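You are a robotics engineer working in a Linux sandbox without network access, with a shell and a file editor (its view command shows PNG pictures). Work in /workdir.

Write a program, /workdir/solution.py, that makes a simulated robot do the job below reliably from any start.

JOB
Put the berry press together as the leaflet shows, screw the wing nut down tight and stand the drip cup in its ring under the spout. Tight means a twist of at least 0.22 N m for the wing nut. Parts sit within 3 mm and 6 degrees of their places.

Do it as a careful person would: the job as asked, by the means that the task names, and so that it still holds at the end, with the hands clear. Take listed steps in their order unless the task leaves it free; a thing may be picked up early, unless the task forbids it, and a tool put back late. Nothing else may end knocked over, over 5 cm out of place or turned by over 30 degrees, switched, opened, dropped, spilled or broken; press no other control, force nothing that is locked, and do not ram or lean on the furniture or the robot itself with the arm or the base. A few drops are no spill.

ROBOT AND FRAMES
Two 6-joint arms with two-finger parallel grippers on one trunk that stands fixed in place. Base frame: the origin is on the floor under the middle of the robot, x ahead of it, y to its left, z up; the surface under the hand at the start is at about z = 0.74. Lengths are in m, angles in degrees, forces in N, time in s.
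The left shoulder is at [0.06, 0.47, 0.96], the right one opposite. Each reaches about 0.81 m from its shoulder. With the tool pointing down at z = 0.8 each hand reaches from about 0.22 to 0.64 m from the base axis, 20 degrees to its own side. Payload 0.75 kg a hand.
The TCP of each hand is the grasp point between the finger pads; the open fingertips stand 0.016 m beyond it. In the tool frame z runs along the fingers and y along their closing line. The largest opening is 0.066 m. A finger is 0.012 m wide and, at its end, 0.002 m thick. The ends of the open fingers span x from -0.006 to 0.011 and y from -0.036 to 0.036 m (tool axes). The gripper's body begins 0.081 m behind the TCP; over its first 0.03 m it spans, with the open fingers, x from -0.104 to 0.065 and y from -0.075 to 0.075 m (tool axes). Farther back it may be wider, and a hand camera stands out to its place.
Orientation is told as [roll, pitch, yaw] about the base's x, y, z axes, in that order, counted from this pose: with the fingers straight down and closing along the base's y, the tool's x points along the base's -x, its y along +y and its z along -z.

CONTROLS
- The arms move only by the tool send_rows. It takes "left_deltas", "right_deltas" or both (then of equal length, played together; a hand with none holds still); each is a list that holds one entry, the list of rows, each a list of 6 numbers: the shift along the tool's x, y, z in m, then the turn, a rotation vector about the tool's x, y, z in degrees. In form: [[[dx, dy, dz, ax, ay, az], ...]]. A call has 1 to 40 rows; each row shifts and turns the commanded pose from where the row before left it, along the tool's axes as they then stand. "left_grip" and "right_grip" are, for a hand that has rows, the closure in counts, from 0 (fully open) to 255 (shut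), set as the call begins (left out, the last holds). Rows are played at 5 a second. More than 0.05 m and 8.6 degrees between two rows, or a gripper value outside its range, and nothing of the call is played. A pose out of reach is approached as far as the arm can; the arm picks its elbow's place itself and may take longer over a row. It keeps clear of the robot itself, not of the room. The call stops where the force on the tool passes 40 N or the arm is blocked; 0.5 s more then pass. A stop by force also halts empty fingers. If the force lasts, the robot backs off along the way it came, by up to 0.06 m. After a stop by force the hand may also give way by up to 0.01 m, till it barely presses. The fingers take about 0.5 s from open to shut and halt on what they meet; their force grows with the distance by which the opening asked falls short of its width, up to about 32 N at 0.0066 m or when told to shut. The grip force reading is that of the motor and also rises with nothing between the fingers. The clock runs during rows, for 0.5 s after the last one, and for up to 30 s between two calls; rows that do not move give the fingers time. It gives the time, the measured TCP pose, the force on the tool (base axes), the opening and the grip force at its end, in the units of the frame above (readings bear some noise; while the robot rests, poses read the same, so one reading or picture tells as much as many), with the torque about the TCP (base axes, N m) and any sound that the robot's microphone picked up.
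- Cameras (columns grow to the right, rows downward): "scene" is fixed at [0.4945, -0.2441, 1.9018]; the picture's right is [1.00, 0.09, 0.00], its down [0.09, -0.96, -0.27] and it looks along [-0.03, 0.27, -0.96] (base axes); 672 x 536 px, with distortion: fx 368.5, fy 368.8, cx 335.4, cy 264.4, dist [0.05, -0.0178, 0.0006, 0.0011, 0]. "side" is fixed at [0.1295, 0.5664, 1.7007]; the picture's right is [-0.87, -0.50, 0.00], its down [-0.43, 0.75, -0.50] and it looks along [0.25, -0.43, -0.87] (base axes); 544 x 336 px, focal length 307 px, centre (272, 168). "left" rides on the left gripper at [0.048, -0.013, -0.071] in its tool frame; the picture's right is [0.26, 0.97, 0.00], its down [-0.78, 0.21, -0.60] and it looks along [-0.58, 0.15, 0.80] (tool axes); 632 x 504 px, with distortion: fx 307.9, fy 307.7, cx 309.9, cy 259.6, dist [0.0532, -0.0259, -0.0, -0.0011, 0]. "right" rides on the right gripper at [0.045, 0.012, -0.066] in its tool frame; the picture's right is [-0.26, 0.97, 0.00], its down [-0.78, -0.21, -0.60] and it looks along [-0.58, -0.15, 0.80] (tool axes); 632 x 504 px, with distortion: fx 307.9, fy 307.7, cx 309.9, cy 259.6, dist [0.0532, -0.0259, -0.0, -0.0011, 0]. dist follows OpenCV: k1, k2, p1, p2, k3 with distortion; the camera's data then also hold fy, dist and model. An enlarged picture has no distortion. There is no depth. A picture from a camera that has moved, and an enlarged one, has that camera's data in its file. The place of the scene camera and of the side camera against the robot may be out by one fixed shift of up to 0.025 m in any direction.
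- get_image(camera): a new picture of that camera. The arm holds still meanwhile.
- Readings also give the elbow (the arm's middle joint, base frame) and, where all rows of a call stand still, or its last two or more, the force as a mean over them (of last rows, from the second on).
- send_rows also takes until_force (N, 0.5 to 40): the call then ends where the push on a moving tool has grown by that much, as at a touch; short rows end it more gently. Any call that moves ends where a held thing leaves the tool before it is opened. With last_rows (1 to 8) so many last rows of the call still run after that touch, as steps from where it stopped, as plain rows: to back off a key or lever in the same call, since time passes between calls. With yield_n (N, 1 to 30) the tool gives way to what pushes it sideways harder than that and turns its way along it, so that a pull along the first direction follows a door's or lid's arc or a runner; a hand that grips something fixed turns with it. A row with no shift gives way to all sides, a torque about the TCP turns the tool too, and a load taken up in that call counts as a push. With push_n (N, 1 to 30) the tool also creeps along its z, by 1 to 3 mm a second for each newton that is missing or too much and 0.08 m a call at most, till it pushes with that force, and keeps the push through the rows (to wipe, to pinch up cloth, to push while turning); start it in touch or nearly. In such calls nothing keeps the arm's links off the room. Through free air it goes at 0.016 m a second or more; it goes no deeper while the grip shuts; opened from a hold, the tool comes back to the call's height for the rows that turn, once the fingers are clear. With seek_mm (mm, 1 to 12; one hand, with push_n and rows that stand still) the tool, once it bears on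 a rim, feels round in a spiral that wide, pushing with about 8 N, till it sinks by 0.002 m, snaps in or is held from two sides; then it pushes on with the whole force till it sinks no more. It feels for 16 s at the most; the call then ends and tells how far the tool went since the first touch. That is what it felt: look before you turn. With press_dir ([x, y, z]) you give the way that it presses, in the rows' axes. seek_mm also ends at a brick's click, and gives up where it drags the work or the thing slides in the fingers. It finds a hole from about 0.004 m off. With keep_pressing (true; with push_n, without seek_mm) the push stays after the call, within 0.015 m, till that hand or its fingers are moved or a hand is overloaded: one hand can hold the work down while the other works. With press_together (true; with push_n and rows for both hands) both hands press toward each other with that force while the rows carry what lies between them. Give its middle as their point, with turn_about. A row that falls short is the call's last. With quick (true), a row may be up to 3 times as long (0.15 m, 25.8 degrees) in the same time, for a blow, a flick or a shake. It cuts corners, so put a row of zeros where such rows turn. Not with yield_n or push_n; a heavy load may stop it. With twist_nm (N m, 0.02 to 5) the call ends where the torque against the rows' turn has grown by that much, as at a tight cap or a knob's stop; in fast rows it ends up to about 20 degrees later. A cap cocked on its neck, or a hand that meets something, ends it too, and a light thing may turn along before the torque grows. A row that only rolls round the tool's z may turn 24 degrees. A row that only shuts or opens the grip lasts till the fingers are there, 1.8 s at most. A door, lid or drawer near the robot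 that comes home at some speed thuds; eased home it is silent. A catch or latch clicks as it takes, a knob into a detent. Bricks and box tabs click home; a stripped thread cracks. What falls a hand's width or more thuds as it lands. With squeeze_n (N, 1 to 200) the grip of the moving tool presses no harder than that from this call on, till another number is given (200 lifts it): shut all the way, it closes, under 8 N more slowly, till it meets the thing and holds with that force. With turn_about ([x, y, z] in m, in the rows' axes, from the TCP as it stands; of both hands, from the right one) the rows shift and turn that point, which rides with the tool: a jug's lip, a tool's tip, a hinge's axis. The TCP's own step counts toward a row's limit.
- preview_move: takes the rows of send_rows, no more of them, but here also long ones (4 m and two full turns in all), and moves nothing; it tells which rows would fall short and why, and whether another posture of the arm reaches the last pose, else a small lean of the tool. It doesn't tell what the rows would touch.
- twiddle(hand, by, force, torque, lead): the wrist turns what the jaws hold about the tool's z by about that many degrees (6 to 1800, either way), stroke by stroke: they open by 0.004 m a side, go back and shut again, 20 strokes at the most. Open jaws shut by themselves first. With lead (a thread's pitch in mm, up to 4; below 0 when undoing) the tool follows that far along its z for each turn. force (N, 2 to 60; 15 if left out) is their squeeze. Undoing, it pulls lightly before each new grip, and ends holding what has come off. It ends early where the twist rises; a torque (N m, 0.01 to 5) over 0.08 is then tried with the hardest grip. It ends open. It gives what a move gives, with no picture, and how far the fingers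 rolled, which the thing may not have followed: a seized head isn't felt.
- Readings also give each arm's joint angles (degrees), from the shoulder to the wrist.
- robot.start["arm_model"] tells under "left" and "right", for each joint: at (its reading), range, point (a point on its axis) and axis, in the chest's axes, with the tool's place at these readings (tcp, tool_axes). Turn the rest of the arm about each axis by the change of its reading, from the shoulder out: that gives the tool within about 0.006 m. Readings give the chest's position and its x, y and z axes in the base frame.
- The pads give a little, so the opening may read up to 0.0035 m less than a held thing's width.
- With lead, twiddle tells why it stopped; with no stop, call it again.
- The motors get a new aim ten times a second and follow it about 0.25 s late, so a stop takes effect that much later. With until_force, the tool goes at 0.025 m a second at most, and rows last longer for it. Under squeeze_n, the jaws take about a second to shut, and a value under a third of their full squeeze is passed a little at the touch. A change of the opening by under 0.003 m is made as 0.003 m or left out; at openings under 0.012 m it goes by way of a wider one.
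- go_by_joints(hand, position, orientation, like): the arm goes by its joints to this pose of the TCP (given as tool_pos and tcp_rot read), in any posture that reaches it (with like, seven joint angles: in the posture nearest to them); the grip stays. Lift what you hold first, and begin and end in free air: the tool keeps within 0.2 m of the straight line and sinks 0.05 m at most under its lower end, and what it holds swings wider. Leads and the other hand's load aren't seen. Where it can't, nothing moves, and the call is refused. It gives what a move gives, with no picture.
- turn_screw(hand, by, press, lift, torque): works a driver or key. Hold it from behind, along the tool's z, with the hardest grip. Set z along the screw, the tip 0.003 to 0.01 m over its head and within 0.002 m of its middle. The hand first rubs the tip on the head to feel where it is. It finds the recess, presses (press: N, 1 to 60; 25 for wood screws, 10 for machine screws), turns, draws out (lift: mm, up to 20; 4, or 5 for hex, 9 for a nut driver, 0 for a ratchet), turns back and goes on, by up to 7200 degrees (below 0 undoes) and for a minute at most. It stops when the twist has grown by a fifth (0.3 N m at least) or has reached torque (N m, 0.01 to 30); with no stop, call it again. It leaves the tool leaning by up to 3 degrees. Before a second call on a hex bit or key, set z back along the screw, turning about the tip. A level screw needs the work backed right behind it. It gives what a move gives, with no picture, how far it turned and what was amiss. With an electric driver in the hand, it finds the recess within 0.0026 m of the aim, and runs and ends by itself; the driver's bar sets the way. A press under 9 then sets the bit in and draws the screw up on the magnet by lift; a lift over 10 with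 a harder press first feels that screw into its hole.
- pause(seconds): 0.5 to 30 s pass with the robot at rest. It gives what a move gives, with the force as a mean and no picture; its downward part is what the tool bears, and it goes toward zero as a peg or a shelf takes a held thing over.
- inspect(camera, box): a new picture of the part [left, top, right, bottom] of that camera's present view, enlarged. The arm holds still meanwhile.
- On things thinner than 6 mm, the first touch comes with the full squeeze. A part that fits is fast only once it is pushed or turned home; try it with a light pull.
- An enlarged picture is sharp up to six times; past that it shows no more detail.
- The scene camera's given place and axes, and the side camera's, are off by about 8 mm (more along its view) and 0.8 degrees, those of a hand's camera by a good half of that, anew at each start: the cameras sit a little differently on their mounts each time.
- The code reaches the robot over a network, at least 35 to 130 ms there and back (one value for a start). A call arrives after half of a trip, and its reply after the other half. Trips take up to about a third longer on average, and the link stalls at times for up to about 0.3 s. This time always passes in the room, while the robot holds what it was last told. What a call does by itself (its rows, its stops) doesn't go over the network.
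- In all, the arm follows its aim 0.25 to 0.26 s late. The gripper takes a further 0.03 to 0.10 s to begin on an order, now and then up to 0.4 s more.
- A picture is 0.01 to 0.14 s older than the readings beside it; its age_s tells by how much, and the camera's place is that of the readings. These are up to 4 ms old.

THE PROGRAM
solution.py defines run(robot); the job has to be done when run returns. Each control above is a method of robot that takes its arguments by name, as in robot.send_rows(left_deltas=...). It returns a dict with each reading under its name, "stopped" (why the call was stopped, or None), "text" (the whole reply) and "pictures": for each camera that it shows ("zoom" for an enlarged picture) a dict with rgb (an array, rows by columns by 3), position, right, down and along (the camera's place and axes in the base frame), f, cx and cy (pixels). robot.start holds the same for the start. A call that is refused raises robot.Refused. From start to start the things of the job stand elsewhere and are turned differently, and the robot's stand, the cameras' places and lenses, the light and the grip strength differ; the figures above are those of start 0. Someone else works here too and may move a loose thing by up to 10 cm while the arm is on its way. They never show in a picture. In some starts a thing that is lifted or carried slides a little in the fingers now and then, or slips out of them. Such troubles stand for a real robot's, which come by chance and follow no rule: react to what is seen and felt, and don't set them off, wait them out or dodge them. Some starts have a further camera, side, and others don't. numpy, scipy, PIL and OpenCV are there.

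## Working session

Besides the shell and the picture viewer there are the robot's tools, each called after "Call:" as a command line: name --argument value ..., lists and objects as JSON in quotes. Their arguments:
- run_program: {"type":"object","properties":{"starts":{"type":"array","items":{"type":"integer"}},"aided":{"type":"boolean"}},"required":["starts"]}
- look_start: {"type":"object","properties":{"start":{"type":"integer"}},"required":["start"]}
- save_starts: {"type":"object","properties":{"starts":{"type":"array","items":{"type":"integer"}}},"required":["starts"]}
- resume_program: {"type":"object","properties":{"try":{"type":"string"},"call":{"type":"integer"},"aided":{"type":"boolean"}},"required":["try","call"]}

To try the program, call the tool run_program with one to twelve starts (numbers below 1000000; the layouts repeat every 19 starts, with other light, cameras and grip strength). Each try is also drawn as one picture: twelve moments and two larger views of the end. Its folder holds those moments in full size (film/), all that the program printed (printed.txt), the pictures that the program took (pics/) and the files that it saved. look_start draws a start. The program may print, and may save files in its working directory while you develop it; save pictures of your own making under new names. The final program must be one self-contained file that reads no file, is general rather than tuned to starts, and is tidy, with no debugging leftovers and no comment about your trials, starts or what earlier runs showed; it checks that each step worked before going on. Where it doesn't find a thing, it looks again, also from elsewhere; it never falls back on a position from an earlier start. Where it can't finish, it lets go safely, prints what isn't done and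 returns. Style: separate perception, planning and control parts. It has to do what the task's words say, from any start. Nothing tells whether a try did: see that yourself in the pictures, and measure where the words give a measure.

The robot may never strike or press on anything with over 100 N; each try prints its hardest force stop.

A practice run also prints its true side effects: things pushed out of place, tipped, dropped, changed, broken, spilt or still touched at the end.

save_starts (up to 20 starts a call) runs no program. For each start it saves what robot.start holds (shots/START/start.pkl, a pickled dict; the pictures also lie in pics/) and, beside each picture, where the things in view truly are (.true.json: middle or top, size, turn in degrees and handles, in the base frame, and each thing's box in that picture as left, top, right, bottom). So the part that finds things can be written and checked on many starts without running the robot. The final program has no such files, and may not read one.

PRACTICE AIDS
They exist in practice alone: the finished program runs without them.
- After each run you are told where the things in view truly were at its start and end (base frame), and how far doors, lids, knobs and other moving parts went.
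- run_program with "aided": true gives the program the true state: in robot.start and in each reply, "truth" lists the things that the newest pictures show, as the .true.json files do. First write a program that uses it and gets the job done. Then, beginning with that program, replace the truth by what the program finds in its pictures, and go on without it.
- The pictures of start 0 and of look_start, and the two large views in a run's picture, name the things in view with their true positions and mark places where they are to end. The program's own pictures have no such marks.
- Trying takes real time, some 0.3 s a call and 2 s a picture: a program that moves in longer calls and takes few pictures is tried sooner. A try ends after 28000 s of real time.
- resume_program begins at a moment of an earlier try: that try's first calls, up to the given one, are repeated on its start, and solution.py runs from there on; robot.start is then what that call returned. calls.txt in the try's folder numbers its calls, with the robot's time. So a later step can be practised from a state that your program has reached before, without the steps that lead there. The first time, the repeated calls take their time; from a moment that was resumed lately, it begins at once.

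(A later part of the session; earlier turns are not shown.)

```bash
cd /workdir; sed -n 300,573p src/42_planner.py
```

```text
            goals = sorted(goals, key=hardship, reverse=True)
            del goals[0].approach[0]
        return goals

    def plan(self, goal, parts, hands=HANDS, near=None, away=()):
        """The cheapest chain of holds that brings one of the parts to the goal, or None.

        First holds that are turned like the tool's pose near are preferred. If points are given
        in away, the part first goes to a free spot far from them.
        """
        items = self.obstacles(parts if len(parts) == 1 else ())
        takes, puts = self.takes(parts, hands), self.puts([goal], items)
        takes.prefer(near)
        best, cost = (None, NEVER) if len(away) else cheapest_chain([takes.as_takes(), puts.as_puts()])
        if cost < 4 or None in (cheapest_chain([takes.as_takes()])[0], cheapest_chain([puts.as_puts()])[0]):
            return best
        spots = self.free_spots(goal.kind, items, any(part.T[2, 2] < 0.9 for part in parts), away)
        spots = self.puts(spots, items) if spots else None
        for relays in (1, 2) if spots else ():
            layers = [takes.as_takes()] + [spots.as_puts(), spots.as_takes()] * relays + [puts.as_puts()]
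            chain, total = cheapest_chain(layers, cost - relays * (RELAY_COST + 0.5))
            if chain:
                best, cost = chain, total + relays * RELAY_COST
        return best

    def plan_held(self, arm, goal, direct):
        """The hold with which an arm can leave the part as it has it, at the goal or else on a free spot; or None."""
        items, grasp = self.obstacles([arm.held]), Grasps([(arm.grasp, arm.take.width, 0)])
        chain = cheapest_chain([self.puts([goal], items, [arm.name], grasp).as_puts()])[0] if direct else None
        spots = [] if chain else self.free_spots(goal.kind, items, True)
        if spots:
            down = self.puts(spots, items, [arm.name], grasp).as_puts()
            onward = [self.puts(spots, items).as_takes(), self.puts([goal], items).as_puts()]
            chain = cheapest_chain([down] + onward)[0] or cheapest_chain([down])[0]
        return chain[0] if chain else None

    def raised(self, arm, T):
        """The pose over a given one from which even a hanging hoop clears the press, or the highest in reach."""
        tools = np.array([shifted(T, rise * Z) for rise in np.linspace(0, max(HOISTED_Z - T[2, 3], 0), 12)])
        return tools[np.cumprod(posture_cost(arm.kin, tools[1:]) < NEVER).sum()]

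    def way_back(self, arm):
        """Poses of the tool that lay the held part down where it was, and the level direction away from its far end.

        As the part may hang down, they lead from above onto an arc round that end.
        """
        tool, middle = arm.take.tool(arm.held.T), apply(arm.held_pose, arm.held.shape.middle)
        span = 2.1 * (arm.held.middle - apply(tool, PAD)) * [1, 1, 0]
        steepest = np.clip(110 * DEG - angle_between(middle - apply(arm.pose, PAD), -Z), 0, 90 * DEG)
        arc = [shifted(tool, (1 - math.cos(angle)) * span + (0.9 * np.linalg.norm(span) * math.sin(angle) + 3 * MM) * Z)
               for angle in np.linspace(steepest, 0, 14)]
        arc = [T for T in arc[:-1] if arm.kin.margin(arm.kin.solve(shifted(T, 50 * MM * Z))) > 0] + arc[-1:]
        return [shifted(arc[0], 50 * MM * Z)] + arc, -unit(span)

    def drag_ends(self, part):
        """Shifts along which a part can slide to where it is easier to take, with their costs, cheapest first."""
        start, others, ends = part.T, self.obstacles([part]), []
        points = apply(start, part.kind.points)
        points[:, 2] = np.maximum(points[:, 2], points[:, 2].min() + 4.5 * MM)
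        least = min(clearance(points, 0.0, others), 4 * MM) - 1 * MM
        for direction in circle(1, 0, 16):
            for length in np.arange(20, 141, 20) * MM:
                passed = points + direction * (length - np.array([[[0]], [[10 * MM]]]))
                if clearance(passed, 0.0, others).min() < least or not self.world.on_table(
                        (part.middle + direction * (length + 20 * MM))[None])[0]:
                    break
                if round(length / MM) in (40, 80, 120):
                    part.T = shifted(start, direction * length)
                    ends.append((self.take_cost(part) + length / (80 * MM), direction * length))
                    part.T = start
        return sorted((end for end in ends if end[0] < NEVER), key=lambda end: end[0])

    def drag(self, parts, hands=HANDS, near=None):
        """A chain of one hold with which a fingertip hooks one of the parts and drags it into reach, or None."""
        reacher = self.stretched()
        for part in parts:
            others, hooks = self.obstacles([part]), apply(part.T, part.kind.hooks)
            ends = self.drag_ends(part) if len(hooks) and self.take_cost(part) > 3 else []

            def check(hold):
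                kin, tool = reacher.kinematics[hold.hand], hold.tool(hold.pose)
                cost = reacher.find_room(hold, shifted(tool, 3 * MM * Z), others + [part], np.zeros(1))
                for end_cost, shift in ends if cost < NEVER else ():
                    hold.lift, tools = [shift], [shifted(tool, shift * share) for share in (0, 0.25, 0.5, 0.75, 1)]
                    if (angle_between(shift, (hold.pose[:3, 3] - part.middle) * [1, 1, 0]) < 75 * DEG
                            and posture_cost(kin, frame(-HOOK_DEPTH * Z) @ np.array(tools)).max() < NEVER):
                        extra = crowding(kin, tools + [shifted(tools[-1], APPROACH * Z)], hold.width, others)
                        if extra < NEVER:
                            return max(cost, extra) + end_cost - ends[0][0]
                return NEVER

            if ends:
                holds = Holds({hand: reacher.kinematics[hand] for hand in hands}, touches(), [part],
                              [np.array([frame(point) for point in hooks])], [frame(-HOOK_DEPTH * Z)], check)
                holds.prefer(near)
                chain = cheapest_chain([holds.as_takes()])[0]
                if chain:
                    return chain
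        return None

    def shadowed(self, goals):
        """The loose parts that no hand could take once the goals for the kinds before theirs are met."""
        world, found = copy.copy(self.world), []
        world.parts = [part for part in self.world.parts if part.placed]
        for kind, group in itertools.groupby(goals, lambda goal: goal.kind):
            found += [part for part in self.world.loose(kind)
                      if kind is not STAVE and Planner(world, self.kinematics).take_cost(part) > 6]
            world.parts += [Item(kind.shape, goal.seat, kind) for goal in group]
        return found

    def in_the_way(self, parts, goal):
        """Loose parts near the given ones or their goal, nearest first."""
        points = np.array([part.middle for part in parts] + [goal.seat[:3, 3]])
        gaps = {other: other.distance(points).min() for other in self.world.parts
                if not other.placed and other not in parts}
        return sorted((other for other in gaps if gaps[other] < 0.14), key=gaps.get), points

    def free_spots(self, kind, items, lying, away=()):
        """Goals for setting a part down for a while: upright, and for a stave also lying if asked."""
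        postures = [upright((0, 0, 0), yaw * DEG) for yaw in (np.arange(0, 180, 22.5) if kind.fold else [0])]
        spots = [shifted(T, place) for place in self.free_places(kind.radius, items, away) for T in postures]
        if lying and kind is STAVE:
            on_face = frame((-kind.height / 2, 0, 7 * MM), turn(Y * 90 * DEG))
            on_edge = frame((0, kind.height / 2, 16 * MM), turn(X * 90 * DEG))
            spots += [upright(place, yaw * DEG) @ T for place in self.free_places(42 * MM, items, away)
                      for yaw in range(0, 360, 30) for T in (on_face, on_edge)]
        return [free_spot(kind, seat) for seat in spots]

    def free_places(self, radius, items, away):
        """Level places with room round them, well spread over the known part of the table."""
        grid = self.world.level_places(radius + 6 * MM)
        reaches = np.array([np.linalg.norm((grid - kin.shoulder)[:, :2], axis=1) for kin in self.kinematics.values()])
        grid = grid[(reaches.min(0) > 0.22) & (reaches.min(0) < 0.64)]
        for point in away:
            grid = grid[np.linalg.norm(grid[:, :2] - point[:2], axis=1) > 0.16]
        column = np.vstack([circle(radius, z) for z in np.arange(30, 110, 19) * MM] + [30 * MM * Z])
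        loose = [item for item in items if item.kind]
        room = np.minimum(clearance(grid[:, None] + column, 0.0, items, 0, 28 * MM),
                          clearance(grid[:, None] + 5 * MM * Z, radius, loose, -NEVER, 28 * MM))
        far = np.max([np.linalg.norm(grid - kin.shoulder, axis=1) for kin in self.kinematics.values()], axis=0)
        places = []
        for k in np.argsort(0.1 * far - room):
            if room[k] > 14 * MM and all(np.linalg.norm(grid[k] - other) > 0.035 + 0.2 * max(far[k] - 0.72, 0)
                                         for other in places):
                places.append(grid[k])
        return places

    def crank(self, foot):
        """The most upright way for a hand to crank the nut."""
        choices = []
        for hand, tilt, azimuth, roll in itertools.product(HANDS, range(0, 55, 5), (-15, 0, 15), (0, 180)):
            kin = self.kinematics[hand]
            facing = math.atan2(*(foot - kin.shoulder)[1::-1]) + azimuth * DEG
            crank = Crank(hand, turn(Z * facing) @ turn(-Y * tilt * DEG) @ turn(Z * roll * DEG) @ TOOL_DOWN)
            tools = np.array([crank.tool(foot + Z * up * MM, angle * DEG)
                              for up in (-14, 40) for angle in range(0, 360, 30)])
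            cost = posture_cost(kin, tools).max() + ((tilt + 9 * (roll > 0)) / 40) ** 2 + abs(azimuth) / 100
            choices.append((cost, crank))
        cost, crank = min(choices, key=lambda pair: pair[0])
        if cost == NEVER:
            raise Trouble("no hand can reach round the wing nut")
        return crank

    def wring(self, nut):
        """A hold on the hub of the nut on the spindle, from which the hand can turn it on by a stroke.

        Fingers just behind the wings are best, as they cannot slip far round the hub.
        """
        way = np.array([turned_about(np.eye(4), nut.middle, -share * STROKE * Z) for share in (0, 0.5, 1)])

        def check(hold):
            kin, tool = self.kinematics[hold.hand], hold.tool(hold.pose)
            if hold.width < 20 * MM or flips(kin, way @ tool):
                return NEVER
            behind = math.atan2(hold.grasp[1, 1], hold.grasp[0, 1]) % math.pi
            return (max(self.find_room(hold, tool, self.obstacles(), GAPS),
                        crowding(kin, way @ tool, hold.width, self.obstacles([nut]))) + behind / (40 * DEG))

        holds = Holds(self.kinematics, grasps_of(NUT), [nut], [nut.T @ NUT.turns], way[1:], check)
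        chain = cheapest_chain([holds.as_takes()])[0]
        if chain is None:
            raise Trouble("no hand can grip the wing nut on the spindle")
        return chain[0]

    def stand_off(self, arm, take):
        """Joint angles for a pose well back from a take, with the part in view and a clear way to it."""
        tool, items, choices = take.tool(take.pose), self.obstacles(), []
        near, righting = shifted(tool, APPROACH * take.room), turn_vector(turn_between(tool[:3, 2], -Z))
        for share, back, up in itertools.product((0, 0.3, 0.55), (100, 75, 130, 50), (10, 40, 70)):
            T = shifted(backed(turned_about(tool, apply(tool, PAD), share * righting), back * MM), up * MM * Z)
            way, sight = between(near, T, 20 * MM), apply(inverse(T @ arm.camera), take.site.middle)
            if (posture_cost(self.kinematics[arm.name], np.array(way)).max() < NEVER and arm.straight([near] + way)
                    and angle_between(sight, Z) < 31 * DEG):
                gaps = clearance(*hand_at(way, take.opening), items, enough=25 * MM)
                cost = share + abs(back + up - 115) / 100 + (25 - gaps[-1] / MM) / 10 + max(5 - gaps.min() / MM, 0) / 2
                choices.append((cost, T))
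        return arm.kin.solve(min(choices, key=lambda pair: pair[0], default=(0, near))[1])

    def line_gap(self, arm, T, opening):
        """The least gap that a hand keeps on the straight way to a pose, past its first millimetres."""
        way = between(arm.aimed_pose, T, 10 * MM)
        if not arm.straight([arm.aimed_pose] + way):
            return -NEVER
        return clearance(*hand_at(way, opening), self.obstacles([arm.held]), enough=20 * MM).min()

    def way_out(self, arm):
        """A pose a little way off, to which a hand can withdraw from among things; None if there is no need or way."""
        T = arm.aimed_pose
        if self.line_gap(arm, T, arm.opening) >= 20 * MM:
            return None
        ends = [shifted(T, 45 * MM * unit(Z * up - T[:3, 2] * (1 - up))) for up in (0, 0.5, 1)]
        gaps = [self.line_gap(arm, end, arm.opening) for end in ends]
        return ends[np.argmax(gaps)] if max(gaps) > -NEVER else None

    def route(self, arm, target):
        """Joint vectors that take an arm to the target's, high over the table and clear of everything.

        A held part is given room to swivel in the fingers.
        """
        start, items = arm.aimed_q, self.obstacles([arm.held])
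        middles, radii = hand_balls(round(arm.opening / MM))
        if arm.held is not None:
            carried = apply(inverse(arm.grasp), arm.held.kind.points[::2])
            droop = 2 * MM + 0.25 * np.linalg.norm(carried - PAD, axis=1)
            middles, radii = np.vstack([middles, carried]), np.r_[radii, droop]
        radii = np.r_[radii, np.full(3, 45 * MM)]

        def slack(path):
            count = np.ceil(np.abs(np.diff(path, axis=0)).max(1) / (3 * DEG)).astype(int) + 1
            chains = [arm.kin.chain(q) for a, b, n in zip(path, path[1:], count) for q in np.linspace(a, b, n)]
            points = np.array([np.vstack([apply(T, middles), np.linspace(joints[2], joints[3], 4)[1:]])
                               for T, joints, _ in chains])
            gaps = clearance(points, radii, items, TABLE_Z + 75 * MM, 30 * MM)
            way = np.r_[0, np.cumsum(np.linalg.norm(np.diff(points[:, 0], axis=0), axis=1))]
            needed = np.minimum(gaps[0] + 0.2 * way, gaps[-1] + 0.2 * (way[-1] - way)) - 2 * MM
            return (gaps - np.minimum(needed, 25 * MM)).min()

        lifts = [np.array([0, up, fold, 0, 0, 0]) * DEG
                 for up, fold in ((0, 0), (-9, 0), (-20, 10), (-22, 0), (-42, 22))]
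        paths = [np.array([start, start + a, target + b, target]) for a in lifts for b in lifts]
        paths = sorted((path for path in paths if arm.kin.margin(path[1:3]).min() > 0 and path[1:3, 2].max() < 152 * DEG
                        and arm.kin.outreach(path[1:3]).min() > 0.09),
                       key=lambda path: np.abs(np.diff(path[:, :3], axis=0)).max(1).sum())
        rated = []
        for path in paths:
            rated.append((slack(path), path))
            if rated[-1][0] >= 0:
                break
        worst, path = max(rated, key=lambda pair: pair[0], default=(-NEVER, None))
        if worst < -12 * MM:
            raise Trouble(f"there is no clear way for the {arm.name} arm")
        return path[1:]

    def vantages(self, arm, point, distance, margin):
        """Poses of the tool, with their costs, from which its camera looks at a point."""
        cameras = []
        for slope, azimuth, roll in itertools.product((12, 28, 44), range(0, 360, 30), range(0, 360, 30)):
            R = turn(Z * azimuth * DEG) @ turn(Y * slope * DEG) @ turn(Z * roll * DEG) @ TOOL_DOWN
            cameras.append(frame(point - distance * R[:, 2], R @ turn(-X * 14 * DEG)))
        tools = np.array(cameras) @ inverse(arm.camera)
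        costs, items = posture_cost(arm.kin, tools), self.obstacles()
        for k in np.flatnonzero(costs < NEVER):
            if clearance(*hand_at(tools[k:k + 1], arm.opening), items, TABLE_Z + 50 * MM, margin)[0] < margin:
                costs[k] = NEVER
        return tools[costs < NEVER], costs[costs < NEVER]

    def new_vantage(self, arm, point, distance, visited):
        """Joint angles for a look at a point, as unlike the visited ones as can be."""
        tools, costs = self.vantages(arm, point, distance, 50 * MM)
        if not len(tools):
            raise Trouble(f"the {arm.name} hand cannot get a view")
        joints = arm.kin.solve(tools)
        novelty = [np.linalg.norm(np.minimum(np.abs(joints - q), 60 * DEG), axis=1) for q in visited]
        return joints[np.argmin(costs - (1.5 * np.min(novelty, axis=0) if visited else -np.abs(joints[:, 5])))]
```

```bash
cd /workdir; cat src/50_arm.py; for d in runs/0[4-7]*; do grep -H -i -E "slip|lost|left the|fallen|dropped" $d/printed.txt 2>/dev/null | grep -v "^.*slip \[" | head -5; done | cut -c1-160 | head -60
```

```text
# ======================================================================================
# Control: moving one arm
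# ======================================================================================

class Arm:
    """Moves one arm along paths of true joint angles.

    The joints are soft and stick, so each motor is aimed a little ahead of its joint:
    by half its dead band toward where it is going, and by a learnt sag.
    """

    HALF_BAND = np.array([0.08, 0.75, 0.40, 0.25, 0.18, 0.22]) * DEG

    def __init__(self, robot, name):
        self.robot, self.name = robot, name
        self.kin = Kinematics(robot.start["arm_model"][name], robot.start["chest position"])
        self.calibration, self.limits = None, (self.kin.low + 1.7 * DEG, self.kin.high - 1.7 * DEG)
        self._note(robot.start)
        self.command, self.aim = self.read_pose, self.kin.solve(self.read_pose)
        self.camera = inverse(self.read_pose) @ camera_frame(robot.start["pictures"][name])
        self.sag, self.side, self.adrift = np.zeros(6), np.zeros(6), False
        self.held, self.take, self.grasp, self.strength = None, None, None, 0.0

    def _note(self, reply):
        self.read_pose = tool_frame(reply[self.name + "_tool_pos"], reply[self.name + "_tcp_rot"])
        self.opening, self.force = reply[self.name + "_width"], np.array(reply[self.name + "_contact_force"])
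        self.torque, self.squeeze = np.array(reply[self.name + "_wrist_torque"]), reply[self.name + "_gripper_force"]
        self.joint_readings = list(reply[self.name + "_joint angles"])

    @property
    def offsets(self):
        return np.zeros(6) if self.calibration is None else self.calibration.offsets[self.name]

    @property
    def q(self):
        fine = self.kin.solve(self.read_pose)
        return (self.kin.joints(self.joint_readings) if np.isnan(fine).any() else fine) + self.offsets

    @property
    def pose(self):
        return self.kin.forward(self.q)

    @property
    def aimed_q(self):
        return self.aim + self.offsets

    @property
    def aimed_pose(self):
        return self.kin.forward(self.aimed_q)

    @property
    def held_pose(self):
        return self.pose @ inverse(self.grasp)

    def _send(self, commands, rest, **options):
        rows = []
        for T in commands:
            step, self.command = inverse(self.command) @ T, T
            rows.append([*step[:3, 3].tolist(), *(turn_vector(step[:3, :3]) / DEG).tolist()])
        rows += [[0.0] * 6] * rest
        for first in range(0, len(rows), 40):
            try:
                reply = self.robot.send_rows(**{self.name + "_deltas": [rows[first:first + 40]]}, **options)
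            except self.robot.Refused as refusal:
                self._resync()
                raise Trouble(f"the {self.name} arm refused a move: {refusal}") from refusal
            self._note(reply)
            if reply["stopped"] or "out of reach" in reply["text"]:
                log("STOP", reply["text"][:400])  #D
                self._resync()
                raise Trouble(f"the {self.name} arm stopped: {reply['stopped'] or 'out of reach'}")

    def _resync(self):
        """Takes up the command from where the arm is, after it has not done what was sent."""
        self.command, self.aim = self.read_pose, self.q - self.offsets
        self.sag, self.side, self.adrift = np.zeros(6), np.zeros(6), True

    def anchor(self):
        """Makes the command exactly known again after a stop, by an absolute move on the spot in free air."""
        if self.adrift:
            angles = Rotation.from_matrix(self.command[:3, :3] @ TOOL_DOWN).as_euler("xyz", degrees=True)
            before = self.read_pose  #D
            with contextlib.suppress(self.robot.Refused):
                self._note(self.robot.go_by_joints(hand=self.name, position=self.command[:3, 3].tolist(),
                                                   orientation=angles.tolist(), like=self.joint_readings))
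                self.adrift = False
            log("anchor", rs(step_between(before, self.read_pose)), rs(step_between(self.command, self.read_pose)))  #D

    def follow(self, path, stride=30 * MM, free=True, rest=3):
        """Goes through a list of joint vectors, at most a stride for each row.

        In free air, unless folded up, the arm learns its sag from where it ends, and on a long way also shortly before.
        """
        path = np.asarray(path) - self.offsets
        if np.isnan(path).any():
            raise Trouble(f"the {self.name} arm cannot reach")
        rows = self._paced(self.aim, path, stride)
        if free and len(rows) * stride > 0.2:
            self._play(rows[:-3], free, rest)
            rows = self._paced(self.aim, rows[-3:], stride)
        self._play(rows, free, rest)

    def _play(self, rows, free, rest):
        commands, anchor = [], self.q - self.offsets if free else self.aim
        for q in rows:
            going = np.abs(q - anchor) > 0.12 * DEG
            self.side, anchor = np.where(going, np.sign(q - anchor), self.side), np.where(going, q, anchor)
            commands.append(self.kin.forward(np.clip(q + self.sag + self.side * self.HALF_BAND, *self.limits)))
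        self.aim = rows[-1]
        self._send(self._within_limits(commands), rest)
        if free:
            miss = self.aimed_q - self.q
            if np.linalg.norm(self.miss(self.aimed_pose, PAD)) > 14 * MM: log("  miss", self.name, r1(self.miss(self.aimed_pose, PAD)), r1(miss, 1 / DEG), r1(self.sag, 1 / DEG), r1(self.q, 1 / DEG, 0))  #D
            if np.linalg.norm(self.miss(self.aimed_pose, PAD)) > 55 * MM:
                self._resync()
                raise Trouble(f"the {self.name} arm did not get there")
            if self.kin.outreach(self.aim) > 0.18:
                self.sag = np.clip(self.sag + 0.7 * miss, -3.5 * DEG, 3.5 * DEG)

    def _paced(self, start, path, stride):
        """Joint vectors, one for each row, that start and end gently."""
        fine = [start]
        for q in path:
            count = int(np.abs(q - fine[-1]).max() / (3 * DEG)) + 1
            fine += list(np.linspace(fine[-1], q, count + 1)[1:])
        fine = np.array(fine)
        places = np.array([self.kin.forward(q)[:3, 3] for q in fine])
        lengths = np.maximum(np.linalg.norm(np.diff(places, axis=0), axis=1),
                             np.abs(np.diff(fine, axis=0)).max(1) * 0.2) + 1e-9
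        marks = np.r_[0, np.cumsum(lengths)]
        speeds = np.ones(math.ceil(marks[-1] / stride) + (marks[-1] > stride))
        speeds[[0, -1]] = 0.5
        wanted = np.cumsum(speeds) / speeds.sum() * marks[-1]
        return np.stack([np.interp(wanted, marks, joint) for joint in fine.T], 1)

    def _within_limits(self, commands):
        """Splits the steps that are longer than a row may be."""
        result = []
        for T in commands:
            last = result[-1] if result else self.command
            step = step_between(last, T)
            count = int(max(np.linalg.norm(step[:3]) / (48 * MM), np.linalg.norm(step[3:]) / (8.4 * DEG))) + 1
            result += [moved(last, step * (k + 1) / count) for k in range(count)]
        return result

    def straight(self, poses):
        """Whether the joints can follow a dense row of poses."""
        path = self.kin.solve(np.array(poses))
        return np.all(np.abs(np.diff(path, axis=0)) < 30 * DEG) and self.kin.margin(path[1:]).min() > -2 * DEG

    def through(self, poses, stride=12 * MM, free=True, rest=3):
        """Goes on straight lines through the poses."""
        fine = [self.aimed_pose]
        for T in poses:
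            fine += between(fine[-1], T, 8 * MM)
        if not self.straight(fine):
            raise Trouble(f"the {self.name} arm cannot reach")
        self.follow(self.kin.solve(np.array(fine[1:])), stride, free, rest)

    def miss(self, T, point):
        """How far a point that rides with the tool is from where it would be at pose T."""
        return apply(self.pose, point) - apply(T, point)

    def friction(self):
        """Feels in free air what the joints add to the force reading: its mean, and its swing with the direction."""
        start, forces = self.aimed_pose, []
        outward = unit((start[:3, 3] - self.kin.shoulder) * [1, 1, 0])
        for distance in (-12, 3, 9, -5, -11):
            self.through([shifted(start, distance * MM * outward)], free=False)
            forces.append(self.force)
        log("friction", r1(forces, 1))  #D
        return np.mean(forces[1:], axis=0), (np.sum(forces[3:], axis=0) - np.sum(forces[1:3], axis=0)) / 4

    def twist(self):
        """The torque about the vertical that the tool meets, reckoned half from all joints and half from the last."""
        axis = self.pose[:3, 2]
        return (self.torque[2] + self.torque @ axis / axis[2]) / 2

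    def is_caught(self):
        """Whether something holds the hand well off its aim."""
        return np.linalg.norm(self.miss(self.aimed_pose, PAD)) > 8 * MM and np.linalg.norm(self.force) > 15

    def has_part(self):
        return self.held is not None and self.opening > max(self.take.width - 5 * MM, 0.5 * MM)

    def holding_at(self, seat, height=0.0):
        """The tool's pose that holds the part at a height over a seat."""
        return shifted(seat, height * Z) @ self.grasp

    def height_over(self, seat):
        return self.held_pose[2, 3] - seat[2, 3]

    def lower(self, seat, bottom, stride=4 * MM):
        """Lowers the held part step by step toward a height over a seat, till something bears it.

        Returns the height reached. The lightly held cup may slide in the fingers rather than stall the hand.
        """
        aimed, unloaded = (self.aimed_pose @ inverse(self.grasp) - seat)[2, 3], self.force[2]
        for height in np.linspace(aimed, bottom, max(1, math.ceil((aimed - bottom) / stride)) + 1)[1:]:
            before = self.height_over(seat)
            self.through([self.holding_at(seat, height)], stride / 2, free=False)
            lag, load = self.height_over(seat) - height, self.force[2] - unloaded
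            stalled = before - self.height_over(seat) < 0.3 * stride
            sliding = self.held.kind is CUP and lag > 3.5 * MM and load > 7.5
            log("   lower", r1([height, lag]), round(load, 1))  #D
            if lag > 11 * MM or sliding or stalled and (lag > 6 * MM or lag > 2.5 * MM and load > 6):
                break
        return self.height_over(seat)

    def centre(self, seat):
        """Slides the held part, which has come down, to the middle of a seat that leaves it play."""
        for _ in range(7):
            stray = (self.held_pose - seat)[:3, 3] * [1, 1, 0]
            log("   centre", r1((self.held_pose - seat)[:3, 3]), r1(self.force, 1))  #D
            if np.linalg.norm(stray) < 1 * MM:
                return
            self.through([shifted(self.aimed_pose, -0.6 * stray)], free=False)

    def set_opening(self, opening):
        counts = int(np.clip(round(255 * (1 - opening / FULL_OPENING)), 0, 255))
        self._send([], 3, **{self.name + "_grip": counts})

    def close(self, kind, width):
        """Shuts the fingers on a part, the last millimetres gently. The thin cup is held lightly."""
        self.set_opening(width + 4 * MM)
        self._send([], 7, squeeze_n=12 if kind is CUP else 200, **{self.name + "_grip": 255})
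        self.strength = max(self.strength, self.squeeze)

    def release(self, hold):
        """Opens the fingers and withdraws them the way that a hold has room for."""
        self.held = None
        self.set_opening(hold.opening)
        self.through([shifted(self.aimed_pose, APPROACH * hold.room)], free=False)
runs/040_start43/printed.txt:the left arm stopped: stopped in row 7 (left hand): the held thing left the tool; the commanded pose is now the measured one
runs/043_start50/printed.txt:thrust washer: the right arm stopped: stopped in row 8 (right hand): the held thing left the tool; the commanded pose is now the me
runs/051_start62/printed.txt:press plate: the left arm stopped: stopped in row 8 (left hand): the held thing left the tool; the commanded pose is now the measur
runs/051_start73/printed.txt:upper spacer block: the right arm stopped: stopped in row 7 (right hand): the held thing left the tool; the commanded pose is now t
runs/059_start75/printed.txt:sieve disc: the right arm stopped: stopped in row 8 (right hand): the held thing left the tool; the commanded pose is now the measu
runs/060_start71/printed.txt:hoop: the left arm stopped: stopped in row 8 (left hand): the held thing left the tool; the commanded pose is now the measured one
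runs/071_start82/printed.txt:wing nut: the right arm stopped: stopped in row 10 (right hand): the held thing left the tool; the commanded pose is now the measur
runs/071_start86/printed.txt:thrust washer: the right arm stopped: stopped in row 5 (right hand): the held thing left the tool; the commanded pose is now the me
```

```bash
cd /workdir; for d in 040_start43 043_start50 051_start62 051_start73 059_start75 060_start71 071_start82 071_start86; do echo "== $d"; grep -n -B7 -A5 "STOP.*held thing left" runs/$d/log.txt | cut -c1-330 | grep -v -E "lower|offsets" | head -14; done; ls runs | wc -l; ls runs/071_start82 | head -80
```

```text
== 040_start43
== 043_start50
== 051_start62
== 051_start73
== 059_start75
== 060_start71
== 071_start82
== 071_start86
178
calls.txt
ck0041_ready.pkl
ck0063_sieve_disc.pkl
ck0106_stave_2.pkl
ck0138_stave_4.pkl
ck0170_stave_6.pkl
ck0202_stave_3.pkl
ck0234_stave_1.pkl
ck0266_stave_5.pkl
ck0298_stave_7.pkl
ck0334_stave_8.pkl
ck0369_hoop.pkl
ck0404_press_plate.pkl
ck0455_lower_spacer_block.pkl
ck0492_upper_spacer_block.pkl
ck0528_thrust_washer.pkl
ck0593_wing_nut.pkl
ck0631_nut_on.pkl
ck1615_drip_cup.pkl
film
film.png
k0047_part.pkl
k0050_part.pkl
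k0060_look.pkl
k0063_look.pkl
k0090_part.pkl
k0093_part.pkl
k0103_look.pkl
k0106_look.pkl
k0121_part.pkl
k0124_part.pkl
k0135_look.pkl
k0138_look.pkl
k0154_part.pkl
k0157_part.pkl
k0167_look.pkl
k0170_look.pkl
k0185_part.pkl
k0188_part.pkl
k0199_look.pkl
k0202_look.pkl
k0218_part.pkl
k0221_part.pkl
k0231_look.pkl
k0234_look.pkl
k0250_part.pkl
k0253_part.pkl
k0263_look.pkl
k0266_look.pkl
k0282_part.pkl
k0285_part.pkl
k0295_look.pkl
k0298_look.pkl
k0318_part.pkl
k0321_part.pkl
k0331_look.pkl
k0334_look.pkl
k0349_part.pkl
k0352_part.pkl
k0366_look.pkl
k0369_look.pkl
k0388_part.pkl
k0391_part.pkl
k0401_look.pkl
k0404_look.pkl
k0438_part.pkl
k0441_part.pkl
k0452_look.pkl
k0455_look.pkl
k0475_part.pkl
k0478_part.pkl
k0489_look.pkl
k0492_look.pkl
k0511_part.pkl
k0514_part.pkl
k0525_look.pkl
k0528_look.pkl
k0545_part.pkl
k0548_part.pkl
k0577_part.pkl
```

```bash
cd /workdir; for d in 040_start43 043_start50 051_start62 051_start73 059_start75 060_start71 071_start82 071_start86; do echo "== $d"; n=$(grep -n "left the tool" runs/$d/log.txt | head -1 | cut -d: -f1); [ -n "$n" ] && sed -n "$((n-6)),$((n+4))p" runs/$d/log.txt | cut -c1-260 ; done; sed -n 548,560p runs/071_start82/calls.txt | cut -c1-200
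```

```text
== 040_start43
left_width: 0.0034
left_gripper_force: 0.1
left_joint angles: [22.2, 11.9, 0.0, 89.3, 5.6, 77.8, 112.7]
left_elbow: [0.1709, 0.4249, 1.241]
right_tool_pos: [0.236, -0.5897, 1.2891]
right_tcp_rot: [2.4, -
[85 c54] TROUBLE the left arm stopped: stopped in row 7 (left hand): the held thing left the tool; the commanded pose is now the measured one
[88 c57] anchor [1.6, -3.0, 0.8]mm [0.9, 0.5, -0.2]deg [-0.1, 0.9, -4.8]mm [-0.6, 0.6, -0.1]deg
[95 c70] follow 0.76 [0.0, 0.0, 0.0]mm [0.0, 0.0, 0.0]deg
[115 c70] survey [('stave', 0.69)] 14
[115 c70] recovered []
== 043_start50
left_gripper_force: 0.2
left_joint angles: [-41.2, -31.8, 0.0, 74.7, 3.5, 100.5, -0.1]
left_elbow: [-0.021, 0.3991, 1.2461]
right_tool_pos: [0.4357, -0.304, 0.8343]
right_tcp_rot: [4.7, 43.6, 0.2]
right_contact_force: 
[751 c600] TROUBLE thrust washer the right arm stopped: stopped in row 8 (right hand): the held thing left the tool; the commanded pose is now the measured one
[755 c603] anchor [1.9, 3.3, -0.1]mm [-0.6, 0.4, -0.2]deg [-1.0, 1.0, -1.3]mm [0.4, 0.1, 0.2]deg
[765 c620] follow 0.78 [-0.2, -0.4, -0.0]mm [0.0, 0.0, -0.0]deg
[772 c620] survey [] 16
[772 c620] ===== at[42,-32]:r 0.6 w36z10 t44 o58 > thrus:r 1.1 w36z10 t45 o51
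== 051_start62
left_gripper_force: 22.6
left_joint angles: [49.3, 25.6, 0.0, 68.9, 5.1, 62.2, 166.3]
left_elbow: [0.1801, 0.3308, 1.205]
right_tool_pos: [0.2427, -0.5996, 1.2978]
right_tcp_rot: [0.6, -34.9, -32.5]
right_contact_force: [
[652 c477] TROUBLE press plate the left arm stopped: stopped in row 8 (left hand): the held thing left the tool; the commanded pose is now the measured one
[655 c480] anchor [3.4, -6.5, 0.9]mm [1.0, 1.0, -0.2]deg [1.5, 0.9, -5.2]mm [-0.8, 0.8, -0.0]deg
[664 c497] follow 0.8 [-0.2, -0.2, 0.0]mm [0.0, 0.0, -0.1]deg
[669 c497] recall 16 []
[669 c497] survey [] 16
== 051_start73
left_gripper_force: 0.1
left_joint angles: [-35.8, -32.7, 0.0, 76.7, -0.2, 97.6, -0.5]
left_elbow: [-0.031, 0.404, 1.2451]
right_tool_pos: [0.5262, -0.3474, 0.8231]
right_tcp_rot: [-3.6, 4.4, -125.2]
right_contact_forc
[624 c526] TROUBLE upper spacer block the right arm stopped: stopped in row 7 (right hand): the held thing left the tool; the commanded pose is now the measured one
[627 c529] anchor [3.2, 2.2, 0.0]mm [-0.7, 0.7, 0.0]deg [0.4, -0.4, -4.0]mm [0.4, 0.7, 0.1]deg
[636 c546] follow 0.75 [0.7, -0.2, 0.0]mm [0.0, -0.0, -0.0]deg
[641 c546] recall 16 []
[641 c546] survey [] 16
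== 059_start75
left_gripper_force: 0.0
left_joint angles: [-38.8, -31.1, 0.0, 76.0, 2.8, 100.8, -1.6]
left_elbow: [-0.021, 0.4049, 1.2479]
right_tool_pos: [0.3361, -0.2637, 0.8424]
right_tcp_rot: [-3.1, -30.4, -119.3]
right_contact_f
[173 c81] TROUBLE sieve disc the right arm stopped: stopped in row 8 (right hand): the held thing left the tool; the commanded pose is now the measured one
[175 c84] anchor [0.6, 1.1, 0.2]mm [-0.4, 0.3, 0.2]deg [1.5, -1.3, -4.5]mm [0.8, 0.8, -0.1]deg
[190 c101] follow 0.91 [0.0, 0.1, 0.0]mm [-0.0, 0.0, 0.0]deg
[212 c101] recall 15 ['wing nut']
[212 c101] survey [] 16
== 060_start71
left_gripper_force: 23.4
left_joint angles: [4.6, 34.9, 0.0, 79.9, 1.1, 64.2, -61.9]
left_elbow: [0.28, 0.4519, 1.1721]
right_tool_pos: [0.2488, -0.5978, 1.3069]
right_tcp_rot: [0.7, -39.4, -29.7]
right_contact_force: [0.
[571 c447] TROUBLE hoop the left arm stopped: stopped in row 8 (left hand): the held thing left the tool; the commanded pose is now the measured one
[573 c450] anchor [3.2, -1.7, -0.5]mm [0.2, 0.5, -0.1]deg [-0.4, 0.6, -4.1]mm [-0.5, 0.4, -0.2]deg
[582 c467] follow 0.8 [0.1, -0.2, -0.0]mm [0.0, 0.0, 0.0]deg
[596 c467] recall 16 []
[596 c467] survey [] 16
== 071_start82
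left_width: 0.0262
left_gripper_force: 0.0
left_joint angles: [-37.4, -31.1, 0.0, 75.3, 3.2, 97.7, 2.1]
left_elbow: [-0.0228, 0.407, 1.2479]
right_tool_pos: [0.6126, -0.0773, 0.8385]
right_tcp_rot: [
[668 c554] TROUBLE wing nut the right arm stopped: stopped in row 10 (right hand): the held thing left the tool; the commanded pose is now the measured one
[672 c557] anchor [3.2, 5.7, -1.3]mm [-0.8, 0.9, 0.0]deg [2.9, -1.4, -1.5]mm [0.4, 0.3, 0.2]deg
[683 c574] follow 0.82 [0.1, -0.1, 0.0]mm [-0.0, 0.0, -0.1]deg
[687 c574] recall 16 []
[687 c574] survey [] 16
== 071_start86
left_gripper_force: 0.2
left_joint angles: [-37.2, -30.4, 0.0, 74.3, 1.7, 101.9, -2.0]
left_elbow: [-0.02, 0.4088, 1.2488]
right_tool_pos: [0.4844, -0.2931, 0.9001]
right_tcp_rot: [4.1, 38.8, -56.3]
right_contact_fo
[797 c601] TROUBLE thrust washer the right arm stopped: stopped in row 5 (right hand): the held thing left the tool; the commanded pose is now the measured one
[800 c604] anchor [3.0, 2.1, -0.1]mm [-0.5, 0.6, 0.0]deg [0.3, -0.2, -3.2]mm [0.5, 0.3, -0.1]deg
[810 c621] follow 0.77 [0.1, -0.0, 0.0]mm [0.0, -0.0, -0.0]deg
[816 c621] recall 16 []
[816 c621] survey [('thrust', 0.57)] 16
548 1018.5 s get_image
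549 1020.5 s send_rows
550 1021.8 s send_rows
551 1023.2 s send_rows
552 1024.5 s send_rows
553 1026.7 s send_rows
554 1029.7 s send_rows
555 1037.1 s send_rows
556 1039.1 s send_rows
557 1040.0 s go_by_joints
558 1040.0 s get_image
559 1040.1 s inspect
560 1040.1 s inspect
```

```bash
cd /workdir; ls runs/071_start82 | grep -v -E "^(k[0-9]|s[0-9]|ck)"; ls runs/071_start82 | grep -E "^k0(5[4-9]|6[0-4])"; cat dev/hv.py; cat src/30_vision.py | sed -n 200,373p
```

```text
calls.txt
film
film.png
log.txt
pics
printed.txt
solution.py
k0545_part.pkl
k0548_part.pkl
k0577_part.pkl
k0580_part.pkl
k0590_look.pkl
k0593_look.pkl
k0640_nut.pkl
import sys,glob; sys.path.insert(0,'dev')
from core import *; from viz import *
def load(f):
    k=pickle.load(open(f,'rb')); p=dict(k['pic'],rgb=k['raw']); k['view']=View(p,exposed_white(k['raw'],k['tint']),k['T']); return k
def crop(v,items,others,pt,half=(100,130),k=3,gamma=.7):
    im=cv2.resize(np.uint8(255*(v.raw[:,:,::-1]/255)**gamma),None,fx=k,fy=k,interpolation=cv2.INTER_CUBIC); im=draw(v,items,others,k=k,im=im)
    x,y=np.clip(v.project(pt),half,np.array([v.width,v.height])-half).astype(int); return im[(y-half[1])*k:(y+half[1])*k,(x-half[0])*k:(x+half[0])*k]
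def found_img(v,shape,T,oth,pt,half=(70,130),k=4,gamma=.7):
    im=cv2.resize(np.uint8(255*(v.raw[:,:,::-1]/255)**gamma),None,fx=k,fy=k,interpolation=cv2.INTER_CUBIC)
    c=Contour(v,shape,T,oth); off,w=c.candidates(v,4); f=np.minimum((w*(abs(off)<1.2)).max(1)/.4,1)
    for p,x in zip(c.pixels,f): q=(p+.5)*k-.5; cv2.circle(im,(int(q[0]*8),int(q[1]*8)),20,(0,int(255*x),int(255*(1-x))),-1,cv2.LINE_AA,3)
    x,y=np.clip(v.project(pt),half,np.array([v.width,v.height])-half).astype(int); return label(im[(y-half[1])*k:(y+half[1])*k,(x-half[0])*k:(x+half[0])*k],f'{f.mean():.2f}')
        self.on_top = np.where(first, light[:, 0], light[:, 1]) > 0.8
        self.glancing = facing.max(1) < 0.2
        self.colours = [(name, rows[:, 12] == k) for k, name in enumerate(shape.colours)]
        self.local, self.points = rows[:, :3], apply(T, rows[:, :3])
        self.pixels = view.project(self.points)
        tangent = unit(view.project(apply(T, self.local + 1e-4 * rows[:, 3:6])) - self.pixels)
        self.normals = np.c_[-tangent[:, 1], tangent[:, 0]]
        off_face = other + own * np.where(self.crease, -(own * other).sum(1), 1)[:, None]
        outward = view.project(apply(T, self.local + 1e-4 * off_face)) - self.pixels
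        self.normals *= np.where((outward * self.normals).sum(1) < 0, -1, 1)[:, None]

    def __len__(self):
        return len(self.points)

    def jacobian(self, view, origin):
        """Motion of each point along its normal, in pixels, per step of the shape."""
        rate = np.stack([((view.project(self.points + 1e-5 * axis) - self.pixels) * self.normals).sum(1)
                         for axis in np.eye(3)], 1) / 1e-5
        return np.c_[rate, np.cross(self.points - origin, rate)]

    def candidates(self, view, reach):
        """Offsets and weights of the picture's edges along each normal."""
        steps = np.arange(-reach - 4, reach + 5)
        line = self.pixels[:, None] + steps[:, None] * self.normals[:, None]
        across = 1.3 * np.c_[-self.normals[:, 1], self.normals[:, 0]][:, None]
        rgb = sum(view.sample(view.rgb, line + side * across) for side in (-1, 0, 1)) / 3
        change, mean = rgb[:, 2:] - rgb[:, :-2], (rgb[:, 2:] + rgb[:, :-2]) / 2 + 0.06
        level = mean.mean(2)
        darker = -change.mean(2) / level
        tint = np.linalg.norm(change + darker[..., None] * mean, axis=2) / level
        size = np.hypot(darker, 2.5 * tint) * level
        before, here, after = size[:, 1:-3], size[:, 2:-2], size[:, 3:-1]
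        contrast = here / level[:, 2:-2]
        match = np.zeros(rgb.shape[:2])
        for name, chosen in self.colours:
            match[chosen] = colour_match(rgb[chosen], name, view.leniency)
        inner, outer = np.maximum(match[:, :-6], match[:, 1:-5]), np.maximum(match[:, 5:-1], match[:, 6:])
        inner[self.glancing] = np.maximum(inner[self.glancing], 0.8)
        wrong_way = np.where(darker[:, 2:-2] < 0, outer, 0) * np.where(self.crease | self.on_top, 0.85, 0.2)[:, None]
        weight = np.clip((contrast - 0.02) / (contrast + 0.05), 0, 1) * (0.15 + 0.85 * inner) * (1 - wrong_way)
        weight *= np.where(self.crease[:, None], 0.3 + 0.7 * outer, 1 - 0.3 * outer)
        weight *= (here > before) & (here >= after) & view.shows(line[:, 3:-3])
        offset = steps[3:-3] + 0.5 * (after - before) / np.maximum(2 * here - before - after, 1e-6)
        best = np.argsort(-weight, axis=1)[:, :3 + reach // 4]
        return np.take_along_axis(offset, best, 1), np.take_along_axis(weight, best, 1)


class Fit:
    """Result of fitting a shape to a picture."""

    def __init__(self, T, cov, quality=0.0, seen=0.0, support=0.0):
        self.T, self.cov, self.quality, self.seen, self.support = T, cov, quality, seen, support
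        self.merit = quality * min(1.0, 0.4 + 0.8 * seen)
    def sigma(self):  #D
        return np.sqrt(np.diag(self.cov))  #D


def best_of(fits, default=None):
    return max(fits, key=lambda fit: fit.merit, default=default)


def emphasis(J, information):
    """Weights of the contour points that let a short edge, which alone pins down some motion, count like a long one."""
    leverage = ((J @ np.linalg.inv(J.T @ J * (50 / len(J)) + information)) * J).sum(1)
    return 0.4 / len(J) + 0.6 * leverage / leverage.sum()


def best_step(J, offsets, weights, cov, mean, reach):
    """Random search for the step that puts the most contour points on edges."""
    random = np.random.default_rng(0)
    grid = np.arange(-reach - 1, reach + 2)
    information, middle, width = np.linalg.inv(cov), mean, cov
    best, shares = np.zeros(6), emphasis(J, information)
    for blur in (0.3 * reach, 0.2 * reach, 0.13 * reach, 0.08 * reach):
        table = (weights[..., None] * np.exp(-0.5 * ((grid - offsets[..., None]) / max(blur, 1.0)) ** 2)).max(1)
        table[:, [0, -1]] = 0
        steps = np.vstack([best, middle + random.standard_normal((500, 6)) @ np.linalg.cholesky(width).T])
        cells = np.clip(np.rint(steps @ J.T) + reach + 1, 0, len(grid) - 1).astype(int)
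        away = steps - mean
        score = table[np.arange(len(J)), cells] @ shares - 0.003 * ((away @ information) * away).sum(1)
        elite = steps[np.argsort(-score)[:30]]
        best, middle, width = elite[0], elite[:10].mean(0), np.cov(elite.T) + 0.01 * cov
    return best


def refine(view, shape, T, cov, others=(), start=None, reach=None):
    """Fits a shape's edges to the picture, given a prior pose T and its covariance."""
    prior, information = T, np.linalg.inv(cov)
    T = T if start is None else start
    fit = Fit(T, cov)
    for stage, widths in enumerate(((2.5, 1.8), (1.8, 1.3, 1.0), (1.0, 0.8, 0.8))):
        contour = Contour(view, shape, T, others, 200 if stage == 0 else 400)
        if len(contour) < 12:
            return Fit(prior, cov)
        J, mean = contour.jacobian(view, T[:3, 3]), step_between(T, prior)
        doubt = np.percentile(np.sqrt(((J @ cov) * J).sum(1)), 80)
        span = int(np.clip(2.5 * doubt if reach is None else reach, 4, 30)) if stage == 0 else 4
        offsets, weights = contour.candidates(view, span)
        step = np.zeros(6)
        if span > 4:
            narrowed = cov * min(1.0, (span / (2.5 * doubt)) ** 2)
            step = best_step(J, offsets, weights, narrowed, mean if start is None else step, span)
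        trust = min(1.0, 50 / len(contour)) / 0.5 ** 2
        for width in widths:
            support = weights * np.exp(-0.5 * ((offsets - (J @ step)[:, None]) / width) ** 2)
            target = np.take_along_axis(offsets, support.argmax(1)[:, None], 1)[:, 0]
            weighted = J.T * (support.max(1) * trust)
            total = weighted @ J + information
            step = np.linalg.solve(total, weighted @ target + information @ mean)
        T = moved(T, step)
        errors, strengths = np.abs(offsets - (J @ step)[:, None]), np.minimum(weights / 0.4, 1)
        fit = Fit(T, np.linalg.inv(total), (strengths * (errors < 1.2)).max(1).mean(), contour.seen / contour.possible,
                  (strengths / (1 + (errors / 1.5) ** 3)).max(1) @ emphasis(J, information))
    return fit


def thorough_fit(view, shape, T, cov, others=(), start=None, reach=None, hops=12):
    """Refines a pose, then hops along the directions that the picture pins down least, in case a better fit lies there.

    A poor fit gets a second opinion that goes less by colour, as light may gleam on a part.
    """
    random, information = np.random.default_rng(0), np.linalg.inv(cov)

    def rated(fit, trust=1.0):
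        away = step_between(T, fit.T)
        fit.quality *= trust
        fit.merit = trust * fit.support * min(1.0, 0.4 + 0.8 * fit.seen) - 0.003 * min(away @ information @ away, 30)
        return fit

    best = rated(refine(view, shape, T, cov, others, start, reach))
    for hop in range(hops):
        loose = np.linalg.inv(0.5 * information + np.linalg.inv(best.cov) / (100, 400, 1600)[hop % 3])
        step = np.linalg.cholesky(loose) @ random.standard_normal(6) * (hop < hops - 1)
        best = best_of([best, rated(refine(view, shape, T, cov, others, moved(best.T, step), 7))])
    if best.quality < 0.55:
        best = best_of([best, rated(refine(view.lenient(), shape, T, cov, others, best.T, 7), 0.8)])
    return best


def slide_search(view, shape, poses, radius, others=(), worth=None, resolution=550):
    """Slides the contour of each pose over the picture; returns (score, pose) pairs, best first.

    The poses lie close together and slide level. worth weighs the picture's pixels.
    """
    middle = np.mean([apply(T, shape.middle) for T in poses], axis=0)
    reach, half = int(radius * resolution) + 1, int((radius + 1.3 * shape.radius) * resolution) + 8
    window, source = view.window(middle, half, resolution)
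    weight = 1.0 if worth is None else view.sample(worth, source)
    size = (2 * reach + 1,) * 2
    edges, colours = (sliding_window_view(maps, size, axis=(1, 2)) for maps in (
        window.edge_maps(), np.stack([window.colour_map(name) * weight for name in shape.colours])))
    remoteness = 0.03 * (np.square(np.indices(size) - reach)).sum(0) / reach ** 2
    results = []
    for T in poses:
        contour = Contour(window, shape, T, others, 64)
        if len(contour) < 12:
            continue

        def at(offset):
            corner = np.rint(contour.pixels + offset * contour.normals).astype(int) - reach
            return np.clip(corner, 0, window.width - size[0]).T[::-1]

        bins = np.rint(np.arctan2(*contour.normals.T[::-1]) * ORIENTATIONS / math.pi).astype(int) % ORIENTATIONS
        kinds = np.argmax([chosen for _, chosen in contour.colours], axis=0)
        inside, outside = colours[(kinds, *at(-1.3))], colours[(kinds, *at(2.2))]
        outside[~contour.crease] = 1 - outside[~contour.crease]
        edge = edges[(bins, *at(0))]
        score = (0.2 * edge + inside * (0.8 * edge + 0.25 * outside)).mean(0)
        score *= min(1.0, 0.5 + 0.7 * contour.seen / contour.possible)
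        row, column = np.unravel_index(np.argmax(score - remoteness), size)
        point = apply(T, shape.middle)
        place = window.at_height(window.project(point) + [column - reach, row - reach], point[2])[0]
        results.append((score[row, column], shifted(T, place - point)))
    return sorted(results, key=lambda pair: -pair[0])
```

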